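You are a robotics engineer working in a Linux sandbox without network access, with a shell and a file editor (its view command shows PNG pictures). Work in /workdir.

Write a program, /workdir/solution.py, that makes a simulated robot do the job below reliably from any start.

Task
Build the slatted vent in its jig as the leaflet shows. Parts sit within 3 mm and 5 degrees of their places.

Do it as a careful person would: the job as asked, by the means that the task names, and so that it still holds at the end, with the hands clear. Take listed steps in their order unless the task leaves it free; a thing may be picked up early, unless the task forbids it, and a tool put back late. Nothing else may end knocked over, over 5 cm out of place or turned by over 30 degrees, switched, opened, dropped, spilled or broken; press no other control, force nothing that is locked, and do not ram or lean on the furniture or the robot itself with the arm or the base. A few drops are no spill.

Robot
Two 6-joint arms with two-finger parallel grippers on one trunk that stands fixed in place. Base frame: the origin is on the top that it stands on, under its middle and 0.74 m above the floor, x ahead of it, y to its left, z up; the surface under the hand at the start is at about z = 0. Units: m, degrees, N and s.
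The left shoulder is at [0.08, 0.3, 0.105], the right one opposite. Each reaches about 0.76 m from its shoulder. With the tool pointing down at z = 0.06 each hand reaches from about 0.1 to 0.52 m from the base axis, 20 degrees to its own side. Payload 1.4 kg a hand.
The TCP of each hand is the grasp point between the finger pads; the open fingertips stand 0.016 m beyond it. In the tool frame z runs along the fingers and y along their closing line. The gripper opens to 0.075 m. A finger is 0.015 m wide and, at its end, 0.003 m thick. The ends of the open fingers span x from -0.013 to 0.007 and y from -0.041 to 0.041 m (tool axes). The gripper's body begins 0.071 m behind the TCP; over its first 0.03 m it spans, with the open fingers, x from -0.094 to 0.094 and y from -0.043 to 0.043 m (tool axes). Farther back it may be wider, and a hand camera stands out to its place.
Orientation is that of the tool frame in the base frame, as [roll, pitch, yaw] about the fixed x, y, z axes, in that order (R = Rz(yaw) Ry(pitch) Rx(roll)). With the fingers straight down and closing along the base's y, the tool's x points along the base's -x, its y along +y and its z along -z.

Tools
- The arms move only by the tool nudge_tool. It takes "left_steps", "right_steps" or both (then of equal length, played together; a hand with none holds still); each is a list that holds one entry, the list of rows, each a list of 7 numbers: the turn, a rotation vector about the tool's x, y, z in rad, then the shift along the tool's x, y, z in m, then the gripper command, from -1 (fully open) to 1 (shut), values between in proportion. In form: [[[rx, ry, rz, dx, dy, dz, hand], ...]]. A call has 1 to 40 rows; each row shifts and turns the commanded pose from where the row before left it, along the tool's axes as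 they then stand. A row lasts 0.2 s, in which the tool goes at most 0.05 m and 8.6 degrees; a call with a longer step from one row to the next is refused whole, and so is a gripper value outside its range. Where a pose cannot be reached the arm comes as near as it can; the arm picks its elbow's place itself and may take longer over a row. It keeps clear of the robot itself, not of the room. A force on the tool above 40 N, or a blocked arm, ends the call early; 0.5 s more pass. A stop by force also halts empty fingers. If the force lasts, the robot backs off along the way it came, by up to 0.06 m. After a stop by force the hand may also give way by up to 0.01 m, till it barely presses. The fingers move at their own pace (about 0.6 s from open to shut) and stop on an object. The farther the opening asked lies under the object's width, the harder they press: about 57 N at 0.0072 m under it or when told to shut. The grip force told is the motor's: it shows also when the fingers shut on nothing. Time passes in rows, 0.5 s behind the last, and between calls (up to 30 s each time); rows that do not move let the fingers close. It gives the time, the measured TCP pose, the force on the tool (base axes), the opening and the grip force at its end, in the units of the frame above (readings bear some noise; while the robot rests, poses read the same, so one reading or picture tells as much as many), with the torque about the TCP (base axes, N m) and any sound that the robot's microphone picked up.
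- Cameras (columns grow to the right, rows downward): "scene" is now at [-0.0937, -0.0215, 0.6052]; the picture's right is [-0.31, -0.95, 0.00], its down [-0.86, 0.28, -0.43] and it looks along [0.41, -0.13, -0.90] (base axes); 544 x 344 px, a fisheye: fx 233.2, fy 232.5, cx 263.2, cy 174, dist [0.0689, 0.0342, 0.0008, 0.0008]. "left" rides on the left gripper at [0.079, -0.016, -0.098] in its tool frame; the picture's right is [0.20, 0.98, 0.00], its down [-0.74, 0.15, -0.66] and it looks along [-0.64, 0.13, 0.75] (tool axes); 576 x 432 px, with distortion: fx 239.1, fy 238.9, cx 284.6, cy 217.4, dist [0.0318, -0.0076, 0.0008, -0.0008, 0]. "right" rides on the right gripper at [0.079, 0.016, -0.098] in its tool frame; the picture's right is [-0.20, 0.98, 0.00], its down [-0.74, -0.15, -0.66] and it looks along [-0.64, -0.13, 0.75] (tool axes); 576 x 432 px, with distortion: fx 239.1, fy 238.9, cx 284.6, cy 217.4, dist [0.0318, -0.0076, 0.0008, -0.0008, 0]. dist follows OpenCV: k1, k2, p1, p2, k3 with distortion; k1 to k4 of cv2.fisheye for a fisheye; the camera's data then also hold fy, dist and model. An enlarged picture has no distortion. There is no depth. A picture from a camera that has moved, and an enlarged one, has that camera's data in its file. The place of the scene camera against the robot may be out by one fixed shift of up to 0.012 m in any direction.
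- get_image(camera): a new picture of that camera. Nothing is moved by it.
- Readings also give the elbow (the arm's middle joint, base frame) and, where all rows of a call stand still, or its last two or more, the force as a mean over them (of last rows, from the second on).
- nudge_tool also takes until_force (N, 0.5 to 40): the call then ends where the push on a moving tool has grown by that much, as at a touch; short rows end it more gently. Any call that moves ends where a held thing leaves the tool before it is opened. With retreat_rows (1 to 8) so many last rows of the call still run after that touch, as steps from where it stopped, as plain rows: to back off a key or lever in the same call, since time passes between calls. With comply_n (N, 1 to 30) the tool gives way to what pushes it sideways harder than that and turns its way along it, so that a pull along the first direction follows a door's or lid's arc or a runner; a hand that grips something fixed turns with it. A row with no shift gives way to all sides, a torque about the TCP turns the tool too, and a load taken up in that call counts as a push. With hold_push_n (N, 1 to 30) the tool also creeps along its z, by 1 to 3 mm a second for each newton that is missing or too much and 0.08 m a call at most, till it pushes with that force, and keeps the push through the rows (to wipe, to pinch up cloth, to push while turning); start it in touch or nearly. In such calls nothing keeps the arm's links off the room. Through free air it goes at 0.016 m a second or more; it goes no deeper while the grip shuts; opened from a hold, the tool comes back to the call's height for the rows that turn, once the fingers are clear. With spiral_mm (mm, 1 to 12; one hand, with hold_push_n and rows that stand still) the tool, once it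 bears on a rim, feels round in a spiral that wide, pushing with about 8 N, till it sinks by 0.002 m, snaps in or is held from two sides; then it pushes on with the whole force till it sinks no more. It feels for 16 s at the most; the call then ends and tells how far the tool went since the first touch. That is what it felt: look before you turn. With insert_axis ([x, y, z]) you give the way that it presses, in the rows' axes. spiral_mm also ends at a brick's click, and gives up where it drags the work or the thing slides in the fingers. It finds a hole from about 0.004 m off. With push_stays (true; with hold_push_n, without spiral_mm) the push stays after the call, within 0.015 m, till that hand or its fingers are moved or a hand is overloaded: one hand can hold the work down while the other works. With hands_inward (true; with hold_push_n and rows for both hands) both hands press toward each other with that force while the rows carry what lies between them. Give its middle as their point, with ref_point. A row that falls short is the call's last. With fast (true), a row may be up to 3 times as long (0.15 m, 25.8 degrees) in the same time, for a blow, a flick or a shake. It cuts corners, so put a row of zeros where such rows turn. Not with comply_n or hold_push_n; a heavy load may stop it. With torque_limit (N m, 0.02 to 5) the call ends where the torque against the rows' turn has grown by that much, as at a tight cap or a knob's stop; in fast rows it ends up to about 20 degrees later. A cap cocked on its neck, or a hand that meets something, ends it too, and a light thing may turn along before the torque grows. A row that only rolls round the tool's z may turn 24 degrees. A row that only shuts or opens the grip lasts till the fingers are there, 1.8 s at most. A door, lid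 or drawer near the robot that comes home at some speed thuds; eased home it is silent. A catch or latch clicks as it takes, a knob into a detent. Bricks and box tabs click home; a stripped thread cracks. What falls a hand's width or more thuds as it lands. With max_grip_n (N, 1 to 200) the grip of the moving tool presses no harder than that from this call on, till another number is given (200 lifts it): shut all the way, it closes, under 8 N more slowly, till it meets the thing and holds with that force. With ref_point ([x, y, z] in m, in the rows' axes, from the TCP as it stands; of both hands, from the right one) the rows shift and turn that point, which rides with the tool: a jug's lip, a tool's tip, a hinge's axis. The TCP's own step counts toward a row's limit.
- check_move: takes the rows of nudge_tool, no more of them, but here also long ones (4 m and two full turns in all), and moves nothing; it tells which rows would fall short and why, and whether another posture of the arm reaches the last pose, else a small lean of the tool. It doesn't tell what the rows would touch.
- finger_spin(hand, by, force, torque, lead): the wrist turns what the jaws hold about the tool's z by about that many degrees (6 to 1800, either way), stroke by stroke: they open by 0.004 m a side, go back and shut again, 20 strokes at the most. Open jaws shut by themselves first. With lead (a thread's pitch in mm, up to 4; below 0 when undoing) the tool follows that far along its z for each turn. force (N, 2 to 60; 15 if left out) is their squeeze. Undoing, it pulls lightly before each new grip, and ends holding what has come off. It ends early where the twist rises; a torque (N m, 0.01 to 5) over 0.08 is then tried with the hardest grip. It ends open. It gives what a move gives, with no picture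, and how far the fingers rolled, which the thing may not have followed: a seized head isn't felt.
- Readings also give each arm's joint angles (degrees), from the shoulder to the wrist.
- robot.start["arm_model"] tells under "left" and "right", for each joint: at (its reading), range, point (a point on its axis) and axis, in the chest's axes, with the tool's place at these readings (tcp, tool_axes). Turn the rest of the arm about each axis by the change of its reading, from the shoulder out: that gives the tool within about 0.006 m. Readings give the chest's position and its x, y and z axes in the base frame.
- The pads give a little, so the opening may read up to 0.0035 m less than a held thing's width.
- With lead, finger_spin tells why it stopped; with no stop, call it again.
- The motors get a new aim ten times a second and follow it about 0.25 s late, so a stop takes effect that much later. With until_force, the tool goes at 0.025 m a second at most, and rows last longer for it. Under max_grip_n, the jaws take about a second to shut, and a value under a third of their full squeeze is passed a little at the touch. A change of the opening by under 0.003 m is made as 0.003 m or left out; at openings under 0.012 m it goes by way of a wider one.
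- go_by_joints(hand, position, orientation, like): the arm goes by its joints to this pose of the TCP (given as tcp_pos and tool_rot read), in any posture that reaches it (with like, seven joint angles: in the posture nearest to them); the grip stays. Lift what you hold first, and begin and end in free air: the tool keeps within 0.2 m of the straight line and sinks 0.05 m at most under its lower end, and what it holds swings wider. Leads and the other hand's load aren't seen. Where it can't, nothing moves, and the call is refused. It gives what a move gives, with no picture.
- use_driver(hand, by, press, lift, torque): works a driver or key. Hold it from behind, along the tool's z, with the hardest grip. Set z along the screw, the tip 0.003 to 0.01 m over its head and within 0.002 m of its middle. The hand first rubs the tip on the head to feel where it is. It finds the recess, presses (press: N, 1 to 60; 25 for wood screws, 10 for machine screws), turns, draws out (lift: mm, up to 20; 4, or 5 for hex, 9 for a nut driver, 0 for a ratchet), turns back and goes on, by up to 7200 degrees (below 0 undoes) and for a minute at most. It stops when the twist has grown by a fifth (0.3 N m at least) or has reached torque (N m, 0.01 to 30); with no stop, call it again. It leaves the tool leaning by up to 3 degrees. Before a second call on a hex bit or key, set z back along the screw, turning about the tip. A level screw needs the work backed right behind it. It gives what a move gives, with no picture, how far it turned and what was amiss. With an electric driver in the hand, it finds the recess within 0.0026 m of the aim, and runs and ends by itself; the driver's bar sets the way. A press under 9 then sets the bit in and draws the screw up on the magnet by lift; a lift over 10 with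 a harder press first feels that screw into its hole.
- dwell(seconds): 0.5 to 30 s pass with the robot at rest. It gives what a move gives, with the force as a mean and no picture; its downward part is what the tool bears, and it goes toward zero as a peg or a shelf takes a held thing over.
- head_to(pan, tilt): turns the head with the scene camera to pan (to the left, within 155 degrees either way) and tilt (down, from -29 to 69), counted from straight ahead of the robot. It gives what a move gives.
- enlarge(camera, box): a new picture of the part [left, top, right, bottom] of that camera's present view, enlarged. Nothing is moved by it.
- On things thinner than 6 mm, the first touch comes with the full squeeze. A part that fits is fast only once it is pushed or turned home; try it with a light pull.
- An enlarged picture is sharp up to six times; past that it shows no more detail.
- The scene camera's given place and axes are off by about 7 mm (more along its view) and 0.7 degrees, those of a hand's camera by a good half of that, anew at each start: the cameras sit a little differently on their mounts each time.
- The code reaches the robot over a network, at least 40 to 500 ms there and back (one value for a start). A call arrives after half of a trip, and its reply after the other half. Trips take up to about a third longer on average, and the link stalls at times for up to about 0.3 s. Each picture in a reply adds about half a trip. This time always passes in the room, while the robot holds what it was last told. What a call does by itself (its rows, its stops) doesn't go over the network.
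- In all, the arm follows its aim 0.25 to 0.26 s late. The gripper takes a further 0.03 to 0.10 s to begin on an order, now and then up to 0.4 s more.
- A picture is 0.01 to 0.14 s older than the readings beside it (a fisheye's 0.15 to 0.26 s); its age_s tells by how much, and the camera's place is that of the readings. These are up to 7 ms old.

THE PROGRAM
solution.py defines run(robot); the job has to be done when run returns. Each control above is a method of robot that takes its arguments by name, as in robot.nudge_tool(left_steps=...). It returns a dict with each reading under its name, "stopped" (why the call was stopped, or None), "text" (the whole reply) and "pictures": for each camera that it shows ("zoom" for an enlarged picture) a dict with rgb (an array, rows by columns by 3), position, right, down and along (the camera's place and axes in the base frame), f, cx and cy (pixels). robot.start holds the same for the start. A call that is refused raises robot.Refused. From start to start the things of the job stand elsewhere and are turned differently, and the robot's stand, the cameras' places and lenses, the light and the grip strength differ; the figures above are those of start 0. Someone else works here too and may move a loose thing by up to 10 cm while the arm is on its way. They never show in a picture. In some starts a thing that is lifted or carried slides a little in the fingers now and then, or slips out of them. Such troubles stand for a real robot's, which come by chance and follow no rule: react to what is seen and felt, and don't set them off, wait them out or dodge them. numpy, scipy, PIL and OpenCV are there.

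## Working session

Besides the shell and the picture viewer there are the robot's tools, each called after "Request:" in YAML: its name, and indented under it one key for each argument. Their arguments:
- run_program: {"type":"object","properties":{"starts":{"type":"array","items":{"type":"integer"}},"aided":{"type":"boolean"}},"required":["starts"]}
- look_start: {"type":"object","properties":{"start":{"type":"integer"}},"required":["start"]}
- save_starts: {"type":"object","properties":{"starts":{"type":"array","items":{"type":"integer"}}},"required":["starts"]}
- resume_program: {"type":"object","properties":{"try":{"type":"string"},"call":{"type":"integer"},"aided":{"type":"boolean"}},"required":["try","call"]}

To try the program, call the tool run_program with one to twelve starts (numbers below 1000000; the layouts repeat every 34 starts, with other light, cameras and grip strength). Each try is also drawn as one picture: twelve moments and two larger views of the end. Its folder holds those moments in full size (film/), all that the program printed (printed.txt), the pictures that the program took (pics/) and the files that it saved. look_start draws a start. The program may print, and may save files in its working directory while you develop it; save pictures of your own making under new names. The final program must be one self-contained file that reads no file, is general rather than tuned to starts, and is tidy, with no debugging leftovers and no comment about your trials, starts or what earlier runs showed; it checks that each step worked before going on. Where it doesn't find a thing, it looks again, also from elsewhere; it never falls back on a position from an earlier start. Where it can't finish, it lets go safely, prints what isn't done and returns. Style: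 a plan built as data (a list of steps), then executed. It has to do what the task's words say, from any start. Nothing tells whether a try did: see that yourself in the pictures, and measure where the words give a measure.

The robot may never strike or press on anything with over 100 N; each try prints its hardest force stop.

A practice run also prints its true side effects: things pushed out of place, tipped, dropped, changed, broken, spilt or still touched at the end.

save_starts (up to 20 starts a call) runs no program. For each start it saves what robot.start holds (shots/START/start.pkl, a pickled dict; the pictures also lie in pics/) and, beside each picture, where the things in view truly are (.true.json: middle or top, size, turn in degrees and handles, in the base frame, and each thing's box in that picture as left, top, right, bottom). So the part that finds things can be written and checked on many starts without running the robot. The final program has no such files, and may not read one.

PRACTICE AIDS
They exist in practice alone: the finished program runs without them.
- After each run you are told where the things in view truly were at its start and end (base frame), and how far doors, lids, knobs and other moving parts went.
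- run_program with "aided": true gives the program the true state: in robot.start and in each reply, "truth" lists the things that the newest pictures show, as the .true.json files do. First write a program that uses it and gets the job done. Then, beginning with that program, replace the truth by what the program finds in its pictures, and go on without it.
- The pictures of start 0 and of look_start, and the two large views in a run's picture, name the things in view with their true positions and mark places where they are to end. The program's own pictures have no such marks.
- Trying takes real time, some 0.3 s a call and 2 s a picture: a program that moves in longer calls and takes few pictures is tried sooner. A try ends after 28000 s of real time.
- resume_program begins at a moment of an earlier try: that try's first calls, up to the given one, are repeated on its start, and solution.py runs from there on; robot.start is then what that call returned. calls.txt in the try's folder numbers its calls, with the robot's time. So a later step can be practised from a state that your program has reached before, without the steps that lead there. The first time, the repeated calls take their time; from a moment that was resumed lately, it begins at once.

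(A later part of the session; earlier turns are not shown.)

```bash
cd /workdir; ls; wc -l src/*.py; cat src/f_find.py
```

```text
ev
lg
lg2
pics
runs
shots
sm
solution.py
src
src_v1
src_v2
src_v3
src_v4
src_v5
src_v6
src_v7
start0
   206 src/a_geom.py
   138 src/b_parts.py
     9 src/build.py
   302 src/c_see.py
    61 src/d_kin.py
   195 src/debug.py
    65 src/dev.py
   265 src/e_arm.py
     4 src/ed.py
   296 src/f_find.py
    61 src/g_plan.py
   313 src/h_bench.py
   447 src/i_grip.py
   406 src/j_do.py
    21 src/kin0.py
    14 src/mont.py
    49 src/sim0.py
     7 src/truth.py
    13 src/x10.py
    16 src/x8.py
    23 src/x9.py
    45 src/xl2.py
    44 src/xlib.py
  3000 total


# ---------------------------------------------------------------- finding things on the bench

CELL = 2 * MM
BENCH_X, BENCH_Y = np.arange(0.04, 0.68, CELL), np.arange(-0.76, 0.76, CELL)


def on_a_top(T, mm, degrees, loose=0.01):
    """Covariance of a thing at T that may slide and turn on a level top, and rise or tip by `loose`."""
    axes = np.kron(np.eye(2), T[:3, :3].T)
    return axes @ spread((mm, mm, loose), (loose, loose, degrees)) @ axes.T


def postures(kind, lying):
    """The different ways in which a part rests with the same footprint, upright or lying."""
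    tip = pose() if not lying else rot("y" if kind is DOWEL else "x", 90)
    found = []
    for flip in BOX_TURNS:
        if not any(apart(tip @ flip, other @ twin)[1] < DEG for other in found for twin in kind.twins):
            found.append(tip @ flip)
    return found


def all_postures(kind):
    return postures(kind, False) + postures(kind, True)


def posture_of(part):
    """The part's pose in the nearest level frame; of its equal turns, the part is given the one that fits."""
    twin, posture = max(itertools.product(part.kind.twins, all_postures(part.kind)),
                        key=lambda pair: round((part.world @ pair[0] @ inv(pair[1]))[2, 2], 4))
    part.T, part.cov = part.T @ twin, spread_from(twin, part.cov)
    return posture


def is_near(kind, A, B, mm, degrees):
    """Whether two poses of a part are about the same, but for its equal turns."""
    return apart(A, B)[0] < mm * MM and any(apart(A, B @ twin)[1] < degrees * DEG for twin in kind.twins)


def look_alikes(kind):
    return [other for other in KIT if np.allclose(other.shape.high, kind.shape.high)]


def is_jamb(part):
    return part.kind in (NEAR_JAMB, FAR_JAMB)


def shading(views, jamb, others, due=0.0):
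    """How well light and dark in the views follow the hollows in a jamb's top or bottom, whichever they see.

    Hollows that show with less than the share `due` of the full contrast count against it.
    """
    total = 0.0
    for view in views:
        eye = view.camera.world[:3, 3]
        facing = unit(apply(inv(jamb.world), eye))[2]
        points, hollow = jamb.shape.face(UP * facing)
        strips, points = np.unique(points[:, 1], return_inverse=True)[1], apply(jamb.world, points)
        pixels = view.pixels_of(points)
        shown = view.inside(pixels, 2) & (first_hits(others, eye, points - eye)[0] > 1)
        if abs(facing) > 0.3 and (shown & ~hollow).any():
            light, hollow, strips = np.log(sample(view.rgb, pixels[shown]).mean(1) + 12), hollow[shown], strips[shown]
            darker = np.clip((np.median(light[~hollow]) - light) / 0.2, -1, 1)
            pattern = hollow - np.bincount(strips, hollow)[strips] / np.bincount(strips)[strips]
            total += pattern @ (darker - due * pattern)
    return total


def best_reading(views, part, others, kinds):
    """Of the kinds and postures that have a part's outline, the one that the views bear out best, with its fit."""
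    def evidence(reading, fit):
        return fit.evidence() + (2 * shading(views, reading, others) if is_jamb(reading) else 0)

    readings = [Part(kind, part.T @ flip, part.parent, part.cov) for kind in kinds for flip in postures(kind, False)]
    fits = [Fit(views, [reading], others + [reading], [reading]).run((4,)) for reading in readings]
    return max(zip(readings, fits), key=lambda pair: evidence(*pair))


class Survey:
    """Enlarged pictures that cover the bench, and the search for things by their colour and edges."""

    FLOORS = np.array([0, JIG_TOP, (JIG_TOP + FRAME_TOP) / 2, FRAME_TOP]) * MM

    def __init__(self, views, mistaken, jig):
        self.views, self.mistaken, self.jig = views, mistaken, jig
        self.eye = views[0].camera.world[:3, 3]
        features = [np.dstack([chroma(view.rgb), np.log(view.rgb.mean(2) + 12)]) for view in views]
        seen = np.concatenate([self._from_above(view, image, 0)[0][::8, ::8].reshape(-1, 3)
                               for view, image in zip(views, features)])
        seen = seen[seen.any(1)]
        blue = seen[:, 0] < np.percentile(seen[:, 0], 5) + 0.2
        bench = np.median(seen[blue], axis=0)
        self.odds = []
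        for view, image in zip(views, features):
            odds = {colour: np.exp(-0.5 * (((image - bench - mean) / sd) ** 2).sum(2)).astype(np.float32)
                    for colour, (mean, sd) in COLOURS.items()}
            total = sum(odds.values()) + 1e-4
            self.odds.append({colour: value / total for colour, value in odds.items()})
            is_overexposed_wood = (view.rgb[:, :, 0] > OVEREXPOSED) & (view.rgb[:, :, 2] < view.rgb[:, :, 0] - 5)
            self.odds[-1]["pine"][is_overexposed_wood] = 1

    @staticmethod
    def _from_above(view, image, height):
        """An image laid out over the bench's cells at a height, and which cells it covers."""
        C = view.camera.world
        ahead = C[:2, 3] + C[:2, 2] * (height - C[2, 3]) / C[2, 2]
        points = np.c_[ahead + box(both(0.05), both(0.05), [0])[:, :2], np.full(4, height)]
        cells = (points[:, 1::-1] - (BENCH_Y[0], BENCH_X[0])) / CELL
        warp = cv2.getPerspectiveTransform(np.float32(view.pixels_of(points)), np.float32(cells))
        return [cv2.warpPerspective(np.float32(layer), warp, (len(BENCH_Y), len(BENCH_X)))
                for layer in (image, np.ones(image.shape[:2]))]

    def _plan(self, masks, height):
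        """The masks seen from above. Once the jig is known, the shelves and what lies beside the bench are left out."""
        layers, covers = zip(*[self._from_above(view, mask, height) for view, mask in zip(self.views, masks)])
        plan = np.float32(sum(layers) / np.maximum(sum(covers), 1))
        if self.jig:
            y = self.eye[1] + (BENCH_Y - self.eye[1]) / (1 - height / self.eye[2]) - self.jig.T[1, 3]
            plan *= (BENCH_X - self.jig.T[0, 3] < BENCH_AREA[0])[:, None] & (y > BENCH_AREA[1]) & (y < BENCH_AREA[2])
        return plan

    def _masks(self, colours, known):
        """Where each view shows the colours; what known things cover counts neither for nor against."""
        masks = [sum(odds[colour] for colour in colours) for odds in self.odds]
        for view, mask in zip(self.views, masks):
            for body in known:
                if apply(inv(view.camera.world), body.corners())[:, 2].min() > 0.02:
                    outline = cv2.convexHull(np.int32(np.rint(view.pixels_of(body.corners()))))
                    cover = cv2.fillConvexPoly(np.zeros(mask.shape, np.uint8), outline, 1) > 0
                    mask[cover] = (np.minimum if body.shape.colour in colours else np.maximum)(mask[cover], 0.35)
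        return masks

    def footprints(self, colours, size, floor, known, count):
        """The likeliest places (x, y, yaw) of a block of these colours and this size, standing on a floor."""
        masks = self._masks(colours, known)
        plan = np.min([self._plan(masks, floor + share * size[2]) for share in (0.1, 0.5, 0.95)], axis=0)
        rows, columns = np.nonzero(cv2.blur(plan, (3, 3)) > 0.55)
        if not len(rows):
            return []
        filled = np.c_[columns, rows, np.ones(len(rows))]
        inner = np.maximum(np.rint(size[:2] / CELL).astype(int) - 1, 1) // 2 * 2 + 1
        outer = inner + 8
        peaks = []
        for yaw in np.arange(0, 180, np.clip(0.6 / size[:2].max(), 2.5, 8)):
            spin = cv2.getRotationMatrix2D((0, 0), -yaw, 1)
            spin[:, 2] = outer[::-1] / 2 - (filled @ spin.T).min(0)
            turned = cv2.warpAffine(plan, spin, np.int32((filled @ spin.T).max(0) + outer[::-1] / 2).tolist())
            within, around = (cv2.boxFilter(turned, -1, cells[::-1].tolist(), normalize=False,
                                            borderType=cv2.BORDER_CONSTANT) for cells in (inner, outer))
            score = within / inner.prod() - 0.6 * (around - within) / (outer.prod() - inner.prod())
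            rows, columns = np.nonzero((score > 0.3) & (score == cv2.dilate(score, np.ones((7, 7), np.uint8))))
            cells = np.c_[columns, rows, np.ones(len(rows))] @ cv2.invertAffineTransform(spin).T
            peaks += [(score[r, c], BENCH_X[0] + CELL * v, BENCH_Y[0] + CELL * u, yaw)
                      for r, c, (u, v) in zip(rows, columns, cells)]
        places = []
        for _, x, y, yaw in sorted(peaks, reverse=True):
            gaps = [np.hypot(x - p, y - q) + abs((yaw - r + 90) % 180 - 90) * DEG * size[:2].max() / 2
                    for p, q, r in places]
            if len(places) < count and all(gap > 0.02 for gap in gaps):
                places.append((x, y, yaw))
        return places

    def find_fixture(self, name, shape, known, holder=None, camera=None):
        """A fixture and the parts that a holder offers, or None. With camera, that frame is fitted too."""
        colours = [shape.colour] + ([holder.kind.shape.colour] if holder else [])
        fits = []
        for x, y, yaw in self.footprints(colours, shape.high - shape.low, 0, known, 5):
            T = pose((x, y, 0)) @ rot("z", (yaw + 90) % 180 - 90)
            fixture = Body(name, shape, T, cov=on_a_top(T, 8, 2))
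            things = [fixture] + [Part(holder.kind, place, fixture) for place in (holder.places if holder else [])]
            fits.append(Fit(self.views, things, known + things, [fixture]).run((24, 8, 4), search=True))
        fit = max(fits, key=Fit.evidence, default=None)
        if fit and camera:
            fit = Fit(self.views, fit.watched, fit.bodies, fit.frames + [camera]).run((10, 4))
        if fit is None or fit.support()[0] < 0.36:
            return None
        fit.watched[0].cov = on_a_top(fit.watched[0].T, 1, 0.4)
        return fit.watched

    def find_part(self, kinds, known, may_have_fallen):
        """The best borne-out part that is of one of these kinds and not among the known things, or None.

        It stands upright on the bench or, if it may have fallen, lies on any side and on top of anything.
        """
        found = []
        for kind in kinds:
            alike = [other for other in look_alikes(kind) if other in kinds]
            if kind is alike[0]:
                found += [self._confirm(guess, alike, known) for guess in self._guesses(kind, known, may_have_fallen)]
        return max(filter(None, found), key=lambda entry: entry[0], default=(0, None))[1]

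    def _guesses(self, kind, known, may_have_fallen):
        size = kind.shape.size_in(pose())
        standing = [pose((x, y, size[2] / 2)) @ rot("z", yaw)
                    for x, y, yaw in self.footprints([kind.shape.colour], size, 0, known, 6)]
        fallen = [Part(kind, T, cov=spread(4, 6 if kind is DOWEL else (7, 3, 3)), is_adrift=True)
                  for T in (self._fallen_poses(kind, known, standing) if may_have_fallen else [])]
        return [Part(kind, T, cov=on_a_top(T, 4, 3)) for T in standing] + fallen

    def _fallen_poses(self, kind, known, tried):
        poses = list(tried)
        plain_side_up = min(postures(kind, True), key=lambda posture: kind.shape.face(posture[2, :3])[1].sum())
        for posture, floor in itertools.product((pose(), plain_side_up), self.FLOORS):
            size = kind.shape.size_in(posture)
            for x, y, yaw in self.footprints([kind.shape.colour], size, floor, known, 3):
                T = self._at_rest(kind, pose((x, y, floor + size[2] / 2)) @ rot("z", yaw) @ posture, posture, known)
                if T is not None and not any(is_near(kind, T, other, 5, 5) for other in poses):
                    poses.append(T)
        return poses[len(tried):]

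    def _at_rest(self, kind, T, posture, known):
        """How a part that is seen at T would rest on the known things; None if that is not at about this height."""
        middle, along, size = T[:3, 3], (T @ inv(posture))[:3, 0], kind.shape.size_in(posture)
        level = pose(middle) @ rot("z", np.arctan2(along[1], along[0]) / DEG)
        grid = box(*[np.linspace(-half, half, int(half / 0.003) + 2) for half in size[:2] / 2 - MM], [0])
        sky = middle * (1, 1, 0) + 5 * UP
        tops = 5 * (1 - np.minimum(first_hits([body for body in known if body.exact], sky,
                                              apply(level, grid) * (1, 1, 0) - sky)[0], 1))
        height, *slopes = linprog([1, 0, 0], -np.c_[np.ones(len(grid)), grid[:, :2]], -tops, bounds=(None, None)).x
        rest = level @ rot("y", -np.arctan(slopes[0]) / DEG) @ rot("x", np.arctan(slopes[1]) / DEG)
        rise, sight = height + size[2] / 2 / rest[2, 2] - middle[2], middle - self.eye
        aside = np.cross(sight, along)
        rest[:3, :3] = turn(-UP * (aside @ rest[:3, 0]) / (aside @ np.cross(UP, rest[:3, 0]))) @ rest[:3, :3]
        return shifted(rest, sight * rise / sight[2]) @ posture if abs(rise) < 0.014 else None

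    def _confirm(self, guess, kinds, known):
        """Fits a guess; gives how clearly the views bear it out and the part, or None if they do not."""
        if Fit(self.views, [guess], known + [guess], [guess]).run((14, 5), search=True).support()[0] < 0.25:
            return None
        part, fit = best_reading(self.views, guess, known, kinds)
        support, count = fit.support()
        support -= 0.08 * sum(is_near(part.kind, other.T, part.T, 8, 8)
                              for other in self.mistaken if other.kind is part.kind)
        if support < 0.45:
            return None
        if guess.is_adrift:
            part.is_adrift, part.cov = True, 4 * fit.cov_of(part) + spread(1.5, 1.5)
            posture = posture_of(part)
            rest = self._at_rest(part.kind, part.T, posture, known)
            is_at_rest = rest is not None and is_near(part.kind, rest, part.T, 6, 9)
            part.T, support = (rest, support - 0.03) if is_at_rest else (part.T, support - 0.1)
        else:
            part.cov = on_a_top(part.T, 1.5, 0.6, 0.05)
        filling = self.filling(part, known)
        return ((support - 0.3) * np.sqrt(count) * filling ** 2, part) if filling > 0.6 else None

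    def colour_seen(self, part, others, if_nowhere):
        """How well the part's colour shows (0 to 1) where it should stand out from what is behind it."""
        inner, colour, values = apply(part.world, 0.7 * part.shape.points[::4]), part.shape.colour, []
        is_alike = np.array([body.shape.colour == colour for body in others] + [False])
        for view, odds in zip(self.views, self.odds):
            eye, pixels = view.camera.world[:3, 3], view.pixels_of(inner)
            distance, behind = first_hits(others, eye, inner - eye)
            shown = view.inside(pixels) & (distance > 1) & ~is_alike[behind]
            values += list(sample(odds[colour] + odds["holder"] * (colour == "pine"), pixels)[shown])
        return np.mean(values) if len(values) > 10 else if_nowhere

    def filling(self, part, known):
        """How well the part's colour shows where the part should be; nil if a known thing takes its place."""
        overlap = -Obstacles(known).distances(apply(part.world, 0.7 * part.shape.points[::4])).min()
        return self.colour_seen(part, known, 0) if overlap < (3.5 if part.is_adrift else 1.5) * MM else 0

    def find_leaflet(self):
        """The leaflet that leans behind the jig, by the line of its foot; or None."""
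        paper = cv2.blur(self._plan(self._masks(["paper"], []), 0), (3, 5)) > 0.7
        paper &= (BENCH_X > self.jig.T[0, 3] + 0.12)[:, None] & (np.abs(BENCH_Y - self.jig.T[1, 3]) < 0.3)
        columns = np.flatnonzero(paper.any(0))
        if len(columns) < 50:
            return None
        xs, ys = BENCH_X[paper[:, columns].argmax(0)] - 4 * MM, BENCH_Y[columns] - np.median(BENCH_Y[columns])
        lines = [(np.percentile(xs - slope * ys, 15), slope) for slope in np.linspace(-0.3, 0.3, 41)]
        x, slope = max(lines, key=lambda line: (np.abs(xs - line[0] - line[1] * ys) < 3 * MM).sum())
        T = pose((x, np.median(BENCH_Y[columns]), 0)) @ rot("z", -np.arctan(slope) / DEG) @ rot("y", LEAFLET_LEAN)
        return Body("leaflet", LEAFLET, T, exact=False)


class Obstacles:
    """The boxes round some bodies, for clearance checks."""

    def __init__(self, bodies):
        middles = [body.world @ pose((body.shape.low + body.shape.high) / 2) for body in bodies]
        self.back = np.array([inv(T) for T in middles]).reshape(-1, 4, 4)
        self.halves = np.array([(body.shape.high - body.shape.low) / 2 for body in bodies]).reshape(-1, 1, 3)

    def distances(self, points, floor=True):
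        """Each point's distance from the nearest box or from the bench (0.03 at most); negative inside."""
        middle = (points.min(0) + points.max(0)) / 2
        radius = np.linalg.norm(points - middle, axis=1).max()
        beyond = np.abs(self.back[:, :3, :3] @ middle + self.back[:, :3, 3]) - self.halves[:, 0]
        near = np.linalg.norm(np.maximum(beyond, 0), axis=1) < radius + 0.03
        back = self.back[near]
        beyond = np.abs(points @ back[:, :3, :3].transpose(0, 2, 1) + back[:, None, :3, 3]) - self.halves[near]
        distance = np.sqrt((np.maximum(beyond, 0) ** 2).sum(2)) + np.minimum(beyond.max(2), 0)
        return np.minimum(distance.min(0, initial=0.03), points[:, 2] if floor else 0.03)
```

```bash
cd /workdir; cat /tmp/j8.py; echo ------; cat /tmp/j6.py; echo -----; cat /tmp/fall_before.txt | head -80
```

```text
# re-finds the dropped part in the first survey after each drop; compares with the truth of the next looks
exec(open('/workdir/src/dev.py').read())
import re
def cases():
    for f in sorted(glob.glob('/workdir/runs/02[89]*/log.txt')):
        run=f.split('/')[-2]; L=open(f).read().splitlines(); name=None; armed=False
        for l in L:
            if ' PICK ' in l and not armed: name=l.split('PICK ')[1].split(' at ')[0]
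            if 'INJECT' in l: armed=True
            if armed and 'SURVEY' in l: armed=False; yield run,int(l.split()[0]),name
for run,c,name in list(cases())[int(sys.argv[1])::2]:
    B,views=load(f'runs/{run}/survey_{c}.pkl'); kind=[k for k in KIT if k.name==name][0]
    y0=min((.05,0,-.05,-.1),key=lambda y:abs(y-B.jig.T[1,3])); TT=pose((.312,y0,0))@inv(B.jig.T)
    kinds=look_alikes(kind); gone=[p for p in B.loose if p.kind in kinds and p.parent is None]
    B.loose=[p for p in B.loose if p not in gone]; S=Survey(views,[],B.jig); found=[]
    while p:=S.find_part([k for k in kinds if B.missing(k)>0],B.bodies(),True): B.loose.append(p); found.append(p)
    js=sorted(f for f in glob.glob(f'runs/{run}/lk/*.json') if int(f[-9:-5])>c)[:1]
    truth=[t for f in js for t in json.load(open(f)) if any(k.name in t['name'] for k in kinds)]
    out=[]
    for p in found:
        w=(TT@p.world); t=min(truth,key=lambda t:np.linalg.norm(t['centre']-w[:3,3]),default=None)
        if t is None or np.linalg.norm(t['centre']-w[:3,3])>0.06: out.append('?'); continue
        tilt=np.degrees(np.arccos(w[2,2])); dt=min(abs(tilt-t['tilt']),abs(180-tilt-t['tilt']) if kind in(SLAT,BOARD,DOWEL) else 999)
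        e=np.linalg.norm(t['centre']-w[:3,3])*1e3
        out.append('%.0fmm/%.0fdeg%s%s'%(e,dt,'' if p.name in t['name'] else ' KIND',' BAD' if e>7 or dt>20 else ''))
    print(run,c,name,'missing',sum(B.missing(k) for k in kinds),out,flush=True)
------
exec(open('/workdir/src/dev.py').read())
B,views=load(sys.argv[1]); kinds=[k for k in KIT if k.name in sys.argv[2:]]
B.loose=[p for p in B.loose if p.kind not in kinds]
S=Survey(views,[],B.jig); known=B.bodies()
for g in S._guesses(kinds[0],known,True):
    T0=g.T.copy(); r=S._confirm(g,kinds,known)
    f=Fit(views,[g],known+[g],[]).run((4,))
    m='guess %s up %s adrift %d -> %s sup %.2f/%d'%((T0[:3,3]*1e3).round(),T0[2,:3].round(1),g.is_adrift,(g.T[:3,3]*1e3).round(),*f.support())
    if r:
        p=r[1]; f=Fit(views,[p],known+[p],[]).run((4,))
        m+=' => score %.2f %s %s up %s sup %.2f/%d fill %.2f sh %.0f/%.0f'%(r[0],p.name,(p.T[:3,3]*1e3).round(),p.T[2,:3].round(1),*f.support(),S.filling(p,known),shading(views,p,known),shading(views,p,known,0.33))
    print(m,flush=True)
-----
028_start54 57 near jamb missing 0 ['1mm/0deg', '1mm/0deg']
028_start54 612 long facing missing 0 ['1mm/0deg', '1mm/0deg']
028_start55 1266 short facing missing 0 ['1mm/0deg']
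028_start55 58 near jamb missing 0 ['1mm/0deg', '3mm/77deg BAD']
028_start56 169 end board missing 1 []
028_start56 358 slat missing 0 ['2mm/3deg']
028_start57 109 far jamb missing 0 ['48mm/87deg BAD']
028_start57 465 slat missing 0 ['1mm/0deg']
028_start58 100 far jamb missing 0 ['1mm/0deg']
028_start59 141 far jamb missing 0 ['0mm/0deg']
028_start59 542 slat missing 0 ['2mm/3deg']
028_start60 854 short facing missing 0 ['1mm/0deg', '2mm/2deg']
028_start60 90 far jamb missing 0 ['1mm/1deg']
028_start61 149 end board missing 0 ['0mm/0deg', '1mm/0deg']
028_start61 604 long facing missing 0 ['0mm/0deg', '1mm/0deg']
028_start62 133 far jamb missing 0 ['0mm/0deg']
028_start62 318 slat missing 0 ['3mm/1deg']
028_start63 215 end board missing 0 ['10mm/1deg BAD']
028_start63 58 near jamb missing 0 ['1mm/0deg', '1mm/0deg']
028_start64 236 slat missing 0 []
028_start64 666 short facing missing 0 ['0mm/0deg', '8mm/7deg BAD']
028_start65 584 long facing missing 0 ['0mm/0deg']
028_start65 679 short facing missing 0 ['1mm/0deg', '1mm/0deg']
029_start34 630 long facing missing 0 ['1mm/0deg', '0mm/0deg']
029_start34 758 short facing missing 0 ['1mm/7deg']
029_start36 668 long facing missing 0 ['1mm/0deg']
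029_start36 90 far jamb missing 0 ['1mm/0deg']
029_start38 111 far jamb missing 1 ['5mm/2deg KIND']
029_start41 751 short facing missing 0 ['1mm/0deg', '4mm/0deg']
029_start41 91 far jamb missing 0 ['1mm/0deg']
029_start43 56 near jamb missing 0 ['1mm/0deg', '1mm/0deg']
029_start43 629 long facing missing 0 ['1mm/0deg']
029_start45 128 far jamb missing 0 ['1mm/1deg']
029_start45 826 short facing missing 0 ['1mm/0deg']
029_start47 62 near jamb missing 0 ['1mm/0deg', '1mm/0deg']
029_start47 697 long facing missing 0 ['0mm/0deg']
029_start50 58 near jamb missing 0 ['1mm/0deg KIND', '1mm/0deg KIND']
029_start52 60 near jamb missing 0 ['1mm/0deg', '1mm/0deg']
029_start52 729 short facing missing 0 ['1mm/1deg']
029_start55 150 far jamb missing 0 ['1mm/0deg']
029_start55 58 near jamb missing 0 ['1mm/0deg', '2mm/0deg']
029_start58 134 far jamb missing 0 ['23mm/90deg BAD']
029_start58 60 near jamb missing 0 ['0mm/0deg', '1mm/0deg']
029_start64 56 near jamb missing 0 ['1mm/0deg', '0mm/0deg']
029_start64 685 short facing missing 0 ['20mm/7deg BAD']
```

```bash
cd /workdir; cat src/h_bench.py
```

```text
# ---------------------------------------------------------------- what is known of the bench

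class Bench:
    """The fixtures, the loose and the seated parts, and the looks that keep their poses true."""

    HEAD_ANGLES = ((0, 57), (-12, 62), (12, 52))
    SURVEY_STRIPS = (-0.52, -0.18, 0.1, 0.4)
    CLEARLY_ABSENT, CLEARLY_THERE = -4, 3

    def __init__(self, robot, arms):
        self.robot, self.arms = robot, arms
        self.fixtures = [Body("stand", shape, pose(), exact=False) for shape in STAND]
        self.loose, self.seated, self.mistaken = [], {}, []
        self.jig = self.scene = self.lens = None
        self.has_changed = False

    def things(self, but=None):
        return [thing for thing in self.fixtures + self.loose + list(self.seated.values()) if thing is not but]

    def bodies(self, but=None):
        moving = [body for arm in self.arms for body in arm.bodies + [arm.held] if body and body is not but]
        return self.things(but) + moving

    def missing(self, kind):
        return kind.count - sum(getattr(body, "kind", None) is kind for body in self.bodies())

    def misses_any(self):
        return any(self.missing(kind) > 0 for kind in KIT)

    def forget(self, part):
        """Notes that a loose part is not where it was thought to be."""
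        self.loose.remove(part)
        part.attach(None, part.cov)
        self.mistaken.append(part)

    def doubt(self, parts):
        """Forgets these parts, and all others on the bench that could have been taken for them."""
        for part in parts:
            self.forget(part)
            self.loose = [other for other in self.loose
                          if other in parts or other.parent or other.shape.colour != part.shape.colour
                          or other.is_adrift < part.is_adrift]

    def seat(self, step):
        """Where the step's part belongs, given how the parts that take it have come to lie."""
        home = self.jig.T @ step.home
        if not step.anchors:
            return home
        planned = np.array([apply(self.jig.T, point) for _, point in step.anchors])
        actual = np.array([apply(self.seated[host].world @ inv(STEPS[host].home), point)
                           for host, point in step.anchors])
        (a, b), (c, d) = (planned[-1] - planned[0])[:2], (actual[-1] - actual[0])[:2]
        twist = rot("z", np.arctan2(a * d - b * c, a * c + b * d) / DEG)
        return pose(actual.mean(0) * (1, 1, 0)) @ twist @ pose(-planned.mean(0) * (1, 1, 0)) @ home

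    def way_out(self, step):
        return self.jig.T[:3, :3] @ step.way_out

    def is_home(self, step):
        part = self.seated.get(step.name)
        return part is not None and part.stand_out < (3 if part.presses < 3 else 4.5) * MM

    def headroom(self, part):
        """How far a part can safely be raised, in view of the shelves."""
        shelves, points = [body for body in self.fixtures if body.name == "shelf"], apply(part.world, part.shape.points)
        is_beneath = Obstacles(shelves).distances(points * (1, 1, 0) + SHELF_UNDERSIDE * UP, floor=False).min() < 0.012
        return SHELF_UNDERSIDE - 0.02 - points[:, 2].max() if is_beneath else np.inf

    def free_places(self, kind):
        """The poses at which the kind's holder, if it has one, can take a part."""
        places = [fixture.T @ place for holder in HOLDERS for fixture in self.fixtures for place in holder.places
                  if holder.kind is kind and fixture.name == holder.name]
        return [T for T in places if all(apart(T, part.world)[0] > 0.015 for part in self.loose)]

    def presence(self, part, views):
        """How much better the views are explained with the part than without it."""
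        others, around = self.bodies(but=part), [thing for thing in self.things(but=part) if thing.exact]
        return (Fit(views, around + [part], others + [part], []).run((3,)).evidence()
                - Fit(views, around, others, []).run((3,)).evidence())

    # -- with the scene camera

    def zoom(self, points, margin=0.0):
        """An enlarged scene view that holds the given points."""
        points = (points[:, None] + box(both(margin), both(margin), [0])).reshape(-1, 3)
        pixels = project(self.lens, apply(inv(self.scene.T), points))
        size = np.array(self.lens["rgb"].shape[1::-1])
        low = np.clip(pixels.min(0), 0, size - 20)
        high = np.clip(pixels.max(0), low + 20, size)
        picture = self.robot.enlarge(camera="scene", box=[int(edge) for edge in (*low, *high)])
        return View(picture["pictures"]["zoom"], self.scene)

    def _overview(self):
        views = [self.zoom(box((0.12, 0.6), (y - 0.19, y + 0.19), (0, 0.05))) for y in self.SURVEY_STRIPS]
        return Survey(views, self.mistaken, self.jig)

    def find_jig(self):
        """Turns the head to the bench, from one angle after another till it finds the jig."""
        for pan, tilt in self.HEAD_ANGLES:
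            self.robot.head_to(pan=pan, tilt=tilt)
            self.robot.dwell(seconds=0.5)
            self.lens = self.robot.get_image(camera="scene")["pictures"]["scene"]
            self.scene = Frame(camera_pose(self.lens), cov=spread((6, 6, 8), 0.8))
            survey = self._overview()
            found = survey.find_fixture("jig", JIG, [], camera=self.scene)
            if found:
                self.jig = survey.jig = found[0]
                self.scene.cov = spread(0.3, 0.03)
                found += [Body("shelf", shape, pose(), self.jig, exact=False) for shape in SHELVES]
                self.fixtures += [body for body in found + [survey.find_leaflet()] if body]
                return self.find_missing(survey, may_have_fallen=False)
        raise Setback("the jig is not to be seen")

    def survey(self):
        """Looks over the whole bench: forgets the parts that have gone, and searches for them."""
        survey = self._overview()
        self.has_changed = False
        self.loose = [part for part in self.loose if part.parent or self._still_there(survey, part)]
        self.find_missing(survey)

    def _still_there(self, survey, part):
        fit = Fit(survey.views, [part], self.bodies(), [part]).run((6, 4))
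        fit.undo()
        return fit.support()[0] > 0.36 and survey.filling(part, self.things(but=part)) > 0.6

    def find_missing(self, survey, may_have_fallen=True):
        """Searches a survey for the holders and the parts whose places are not known."""
        def find(kinds):
            while part := survey.find_part([kind for kind in kinds if self.missing(kind) > 0],
                                           self.bodies(), may_have_fallen):
                self.loose.append(part)

        for colour in ("pine", "green"):
            find([kind for kind in KIT if kind.shape.colour == colour and kind is not DOWEL])
        for holder in HOLDERS:
            self._find_holder(survey, holder)
            find([holder.kind])

    def _find_holder(self, survey, holder):
        fixture = next((body for body in self.fixtures if body.name == holder.name), None)
        if fixture is None:
            found = survey.find_fixture(holder.name, holder.shape, self.bodies(), holder) or []
            self.fixtures += found[:1]
            parts = found[1:]
        elif self.missing(holder.kind) > 0:
            views = [self.zoom(fixture.corners(), 0.02)]
            parts = [Part(holder.kind, inv(fixture.T) @ T, fixture) for T in self.free_places(holder.kind)]
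            parts = [part for part in parts if self.presence(part, views) > self.CLEARLY_THERE]
        else:
            parts = []
        for part in parts[:self.missing(holder.kind)]:
            part.cov = spread((0.4, 0.3, 0.05), (0.8, 0.8 if part.kind is DOWEL else 0.05, 0.2))
            self.loose.append(part)

    def _frame_survey(self):
        return Survey([self.zoom(apply(self.jig.T, box(both(0.12), both(0.19), (0, 0.08))))], [], self.jig)

    def check_frame(self):
        """Forgets the seated parts that have left their seats; tells whether all are still there."""
        survey, parts = self._frame_survey(), list(self.seated.values())
        Fit(survey.views, [self.jig] + parts, self.bodies(), [self.scene] + parts).run((5, 3))
        for name, part in list(self.seated.items()):
            if (self.presence(part, survey.views) < 3 * self.CLEARLY_ABSENT
                    or survey.colour_seen(part, self.bodies(but=part), 1) < 0.15):
                print(f"The {name} has left its seat.")
                del self.seated[name]
        return len(self.seated) == len(parts)

    def find_in_seat(self, step, least):
        """Counts a missing part as seated if its colour shows in the step's guides with a presence above `least`."""
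        if step.name in self.seated or self.missing(step.kind) <= 0 or not self._is_ready_for(step):
            return
        part = Part(step.kind, shifted(self.seat(step), self.way_out(step) * 0.8))
        if (self._fit_in_guides(part, step, [self.zoom(part.corners(), 0.04)]) > least
                and self._frame_survey().colour_seen(part, self.bodies(), 1) > 0.6):
            self.seated[step.name] = part

    def _is_ready_for(self, step):
        """Whether the parts that take the step's part are there, and no other part has its place."""
        return (all(host in self.seated for host, _ in step.anchors)
                and Obstacles(self.loose).distances(self.seat(step)[None, :3, 3], floor=False)[0] > 0)

    def _fit_in_guides(self, part, step, views):
        """Fits a part somewhere between where it is thought to be and the step's seat; gives its presence there."""
        home, axis = self.seat(step), unit(self.way_out(step))
        home = min((home @ twin for twin in step.kind.twins), key=lambda T: apart(T, part.T)[1])
        farthest = max((part.T[:3, 3] - home[:3, 3]) @ axis, 0)
        length, width, _ = part.shape.high
        hanging = [rot(about, sign * min(3 * MM / half / DEG, 10)) for about, half in (("y", length), ("x", width))
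                   for sign in (-1, 1)]
        guesses = ([part.T] + [shifted(home, axis * out) for out in np.arange(0, farthest + 2 * MM, 4 * MM)]
                   + [shifted(home @ tilt, axis * 3 * MM) for tilt in hanging if step.nestle.any()])
        bodies, scores = self.bodies(but=part) + [part], []
        for T in guesses:
            part.T, part.cov = T, spread(0.7, 0.5)
            Fit(views, [part], bodies, [part]).run((5, 3))
            scores.append((self.presence(part, views), part.T))
        presence, part.T = max(scores, key=lambda entry: entry[0])
        part.cov, part.stand_out = spread(0.3, 0.15), ((part.corners() - apply(home, part.shape.corners)) @ axis).max()
        return presence

    # -- with a hand's camera

    def look(self, arm, near=None):
        """Fits the hand's pose, what it holds and the things round it; the scene camera helps at the points `near`."""
        views, bodies, eye = [arm.view()], self.bodies(), arm.camera.world[:3, 3]
        offered = [other.held for other in self.arms if other.held and other.held.is_adrift]
        watched = [thing for thing in self.things() + offered if thing.exact
                   and np.linalg.norm(thing.corners() - eye, axis=1).min() < 0.4]
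        adrift = [thing for thing in watched if getattr(thing, "is_adrift", False)]
        doubt = np.sqrt(np.trace(arm.tool.cov[:3, :3])) / 0.12 + np.sqrt(np.trace(arm.tool.cov[3:, 3:]))
        reach = int(np.clip(2.5 * doubt * views[0].lens["f"], 12, 50))
        Fit(views, [thing for thing in watched if thing not in adrift], bodies, [arm.tool]).run((reach, 6), search=True)
        if near is not None:
            views.append(self.zoom(near, 0.035))
        for part in adrift:
            Fit(views, [part], bodies, [part]).run((20, 6), search=True)
        held = [arm.held] if arm.held else []
        if held:
            self._follow_load(arm.held, views, bodies)
        movable = [thing for thing in watched if thing is not self.jig] + held + [self.scene] * (len(views) - 1)
        fit = Fit(views, watched + held, bodies, [arm.tool] + movable).run((5, 3))
        arm.tool.cov = fit.cov_of(arm.tool)
        arm.learn()
        for part in self.loose:
            support, count = fit.support(part)
            if part.parent is None and count >= 40 and support < 0.3 and not part.was_missed:
                self.has_changed = part.was_missed = True
        return fit

    def survey_by_hand(self, arm):
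        self.find_missing(Survey([arm.plain_view()], self.mistaken, self.jig))

    @staticmethod
    def _follow_load(part, views, bodies):
        """Puts a held part where it was gripped or last slid to, unless the views clearly show a new slide."""
        def evidence_at(T):
            part.T = T
            return Fit(views, [part], bodies, [part]).run((5,)).evidence()

        evidence, grip = max(((evidence_at(T), T) for T in part.grips), key=lambda entry: entry[0])
        cov, sideways = part.cov, min(5, part.shape.high[0] / MM / 2)
        part.T, part.cov = grip, cov + spread_from(pose(-FINGERTIP) @ grip, spread((sideways, 0, 5), (0, 4, 0)))
        slid = Fit(views, [part], bodies, [part]).run((24, 8, 5), search=True)
        if slid.support()[0] > 0.38 and slid.evidence() > evidence + 0.1 * abs(evidence) + 3:
            grip = step_pose(step_between(pose(), part.T @ inv(grip)) * (1, 0, 1, 0, 1, 0)) @ grip
            part.grips[1:] = [grip]
        part.T, part.cov = grip, cov

    def watch_load(self, arm, near=None):
        """Looks, and makes sure that the part is still in the fingers."""
        if not arm.has_load:
            raise Setback(f"the {arm.held.name} has slipped out")
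        return self.look(arm, near)

    def watch_offer(self, arm, giver):
        """Looks, and makes sure that the part which the other hand offers is there."""
        fit = self.look(arm)
        if fit.support(giver.held)[0] < 0.25 or not giver.has_load:
            raise Setback(f"the {giver.held.name} is not to be seen in the {giver.hand} hand")
        return fit

    def check_reading(self, part, views):
        """Makes sure that a jamb is the one it was taken for, and that way round; else takes it for what it is."""
        def is_unchanged(kind, flip):
            return kind is part.kind and flip is BOX_TURNS[0]

        def evidence(kind, flip):
            reading = Part(kind, part.T @ flip, part.parent, spread((5, 1, 1), (1, 0.7, 0.7)))
            Fit(views, [reading], others + [reading], [reading]).run((12, 5), search=True)
            return (Fit(views, [reading], others + [reading], [reading]).run((4,)).evidence()
                    + 1.5 * shading(views, reading, others, due=0.33)
                    + 15 * (kind is part.kind) + 35 * is_unchanged(kind, flip))

        if not is_jamb(part):
            return
        others = self.bodies(but=part)
        kinds = [kind for kind in look_alikes(part.kind) if self.seated.get(kind.name, part) is part]
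        kind, flip = max(itertools.product(kinds, BOX_TURNS), key=lambda reading: evidence(*reading))
        if not is_unchanged(kind, flip):
            self.loose = [other for other in self.loose if other is part or other.kind is not kind]
            if self.seated.pop(part.name, None):
                self.loose.append(part)
            part.reread(kind, flip)
            raise Setback(f"the {part.name} had been misread")

    @staticmethod
    def take(arm, part):
        """Notes that the fingers have closed on the part, which puts it midway between their pads."""
        part.attach(arm.tool, None)
        normal = max(part.T[:3, 1:3].T, key=lambda axis: abs(axis[1]))
        square = pose(FINGERTIP) @ pose(rotation=turn(np.cross(normal, (0, np.sign(normal[1]), 0)))) @ pose(-FINGERTIP)
        part.T = square @ part.T
        part.T[1, 3] = 0
        lengthwise = np.clip(part.shape.high[0] / MM / 70, 0.8, 1.6)
        doubt = spread((lengthwise, 0.3, 0.7), (0.4, 0.6, 0.3))
        part.cov = spread_from(pose(-FINGERTIP) @ part.T, doubt)
        part.grips, part.is_adrift, arm.held = [part.T], False, part

    def check_seated(self, arm, step):
        """Makes sure that a part which has been let go is in its seat, and finds how far it still stands out."""
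        part = self.seated[step.name]
        released = part.T
        part.T = min((self.seat(step) @ twin for twin in step.kind.twins), key=lambda T: apart(T, released)[1])
        part.cov = spread(0.7, 0.5)
        views = self.look(arm, part.corners()).views
        part.T = released
        if self._fit_in_guides(part, step, views) < self.CLEARLY_ABSENT:
            del self.seated[step.name]
            raise Setback(f"the {step.name} is not in its seat")
        self.check_reading(part, views)
```

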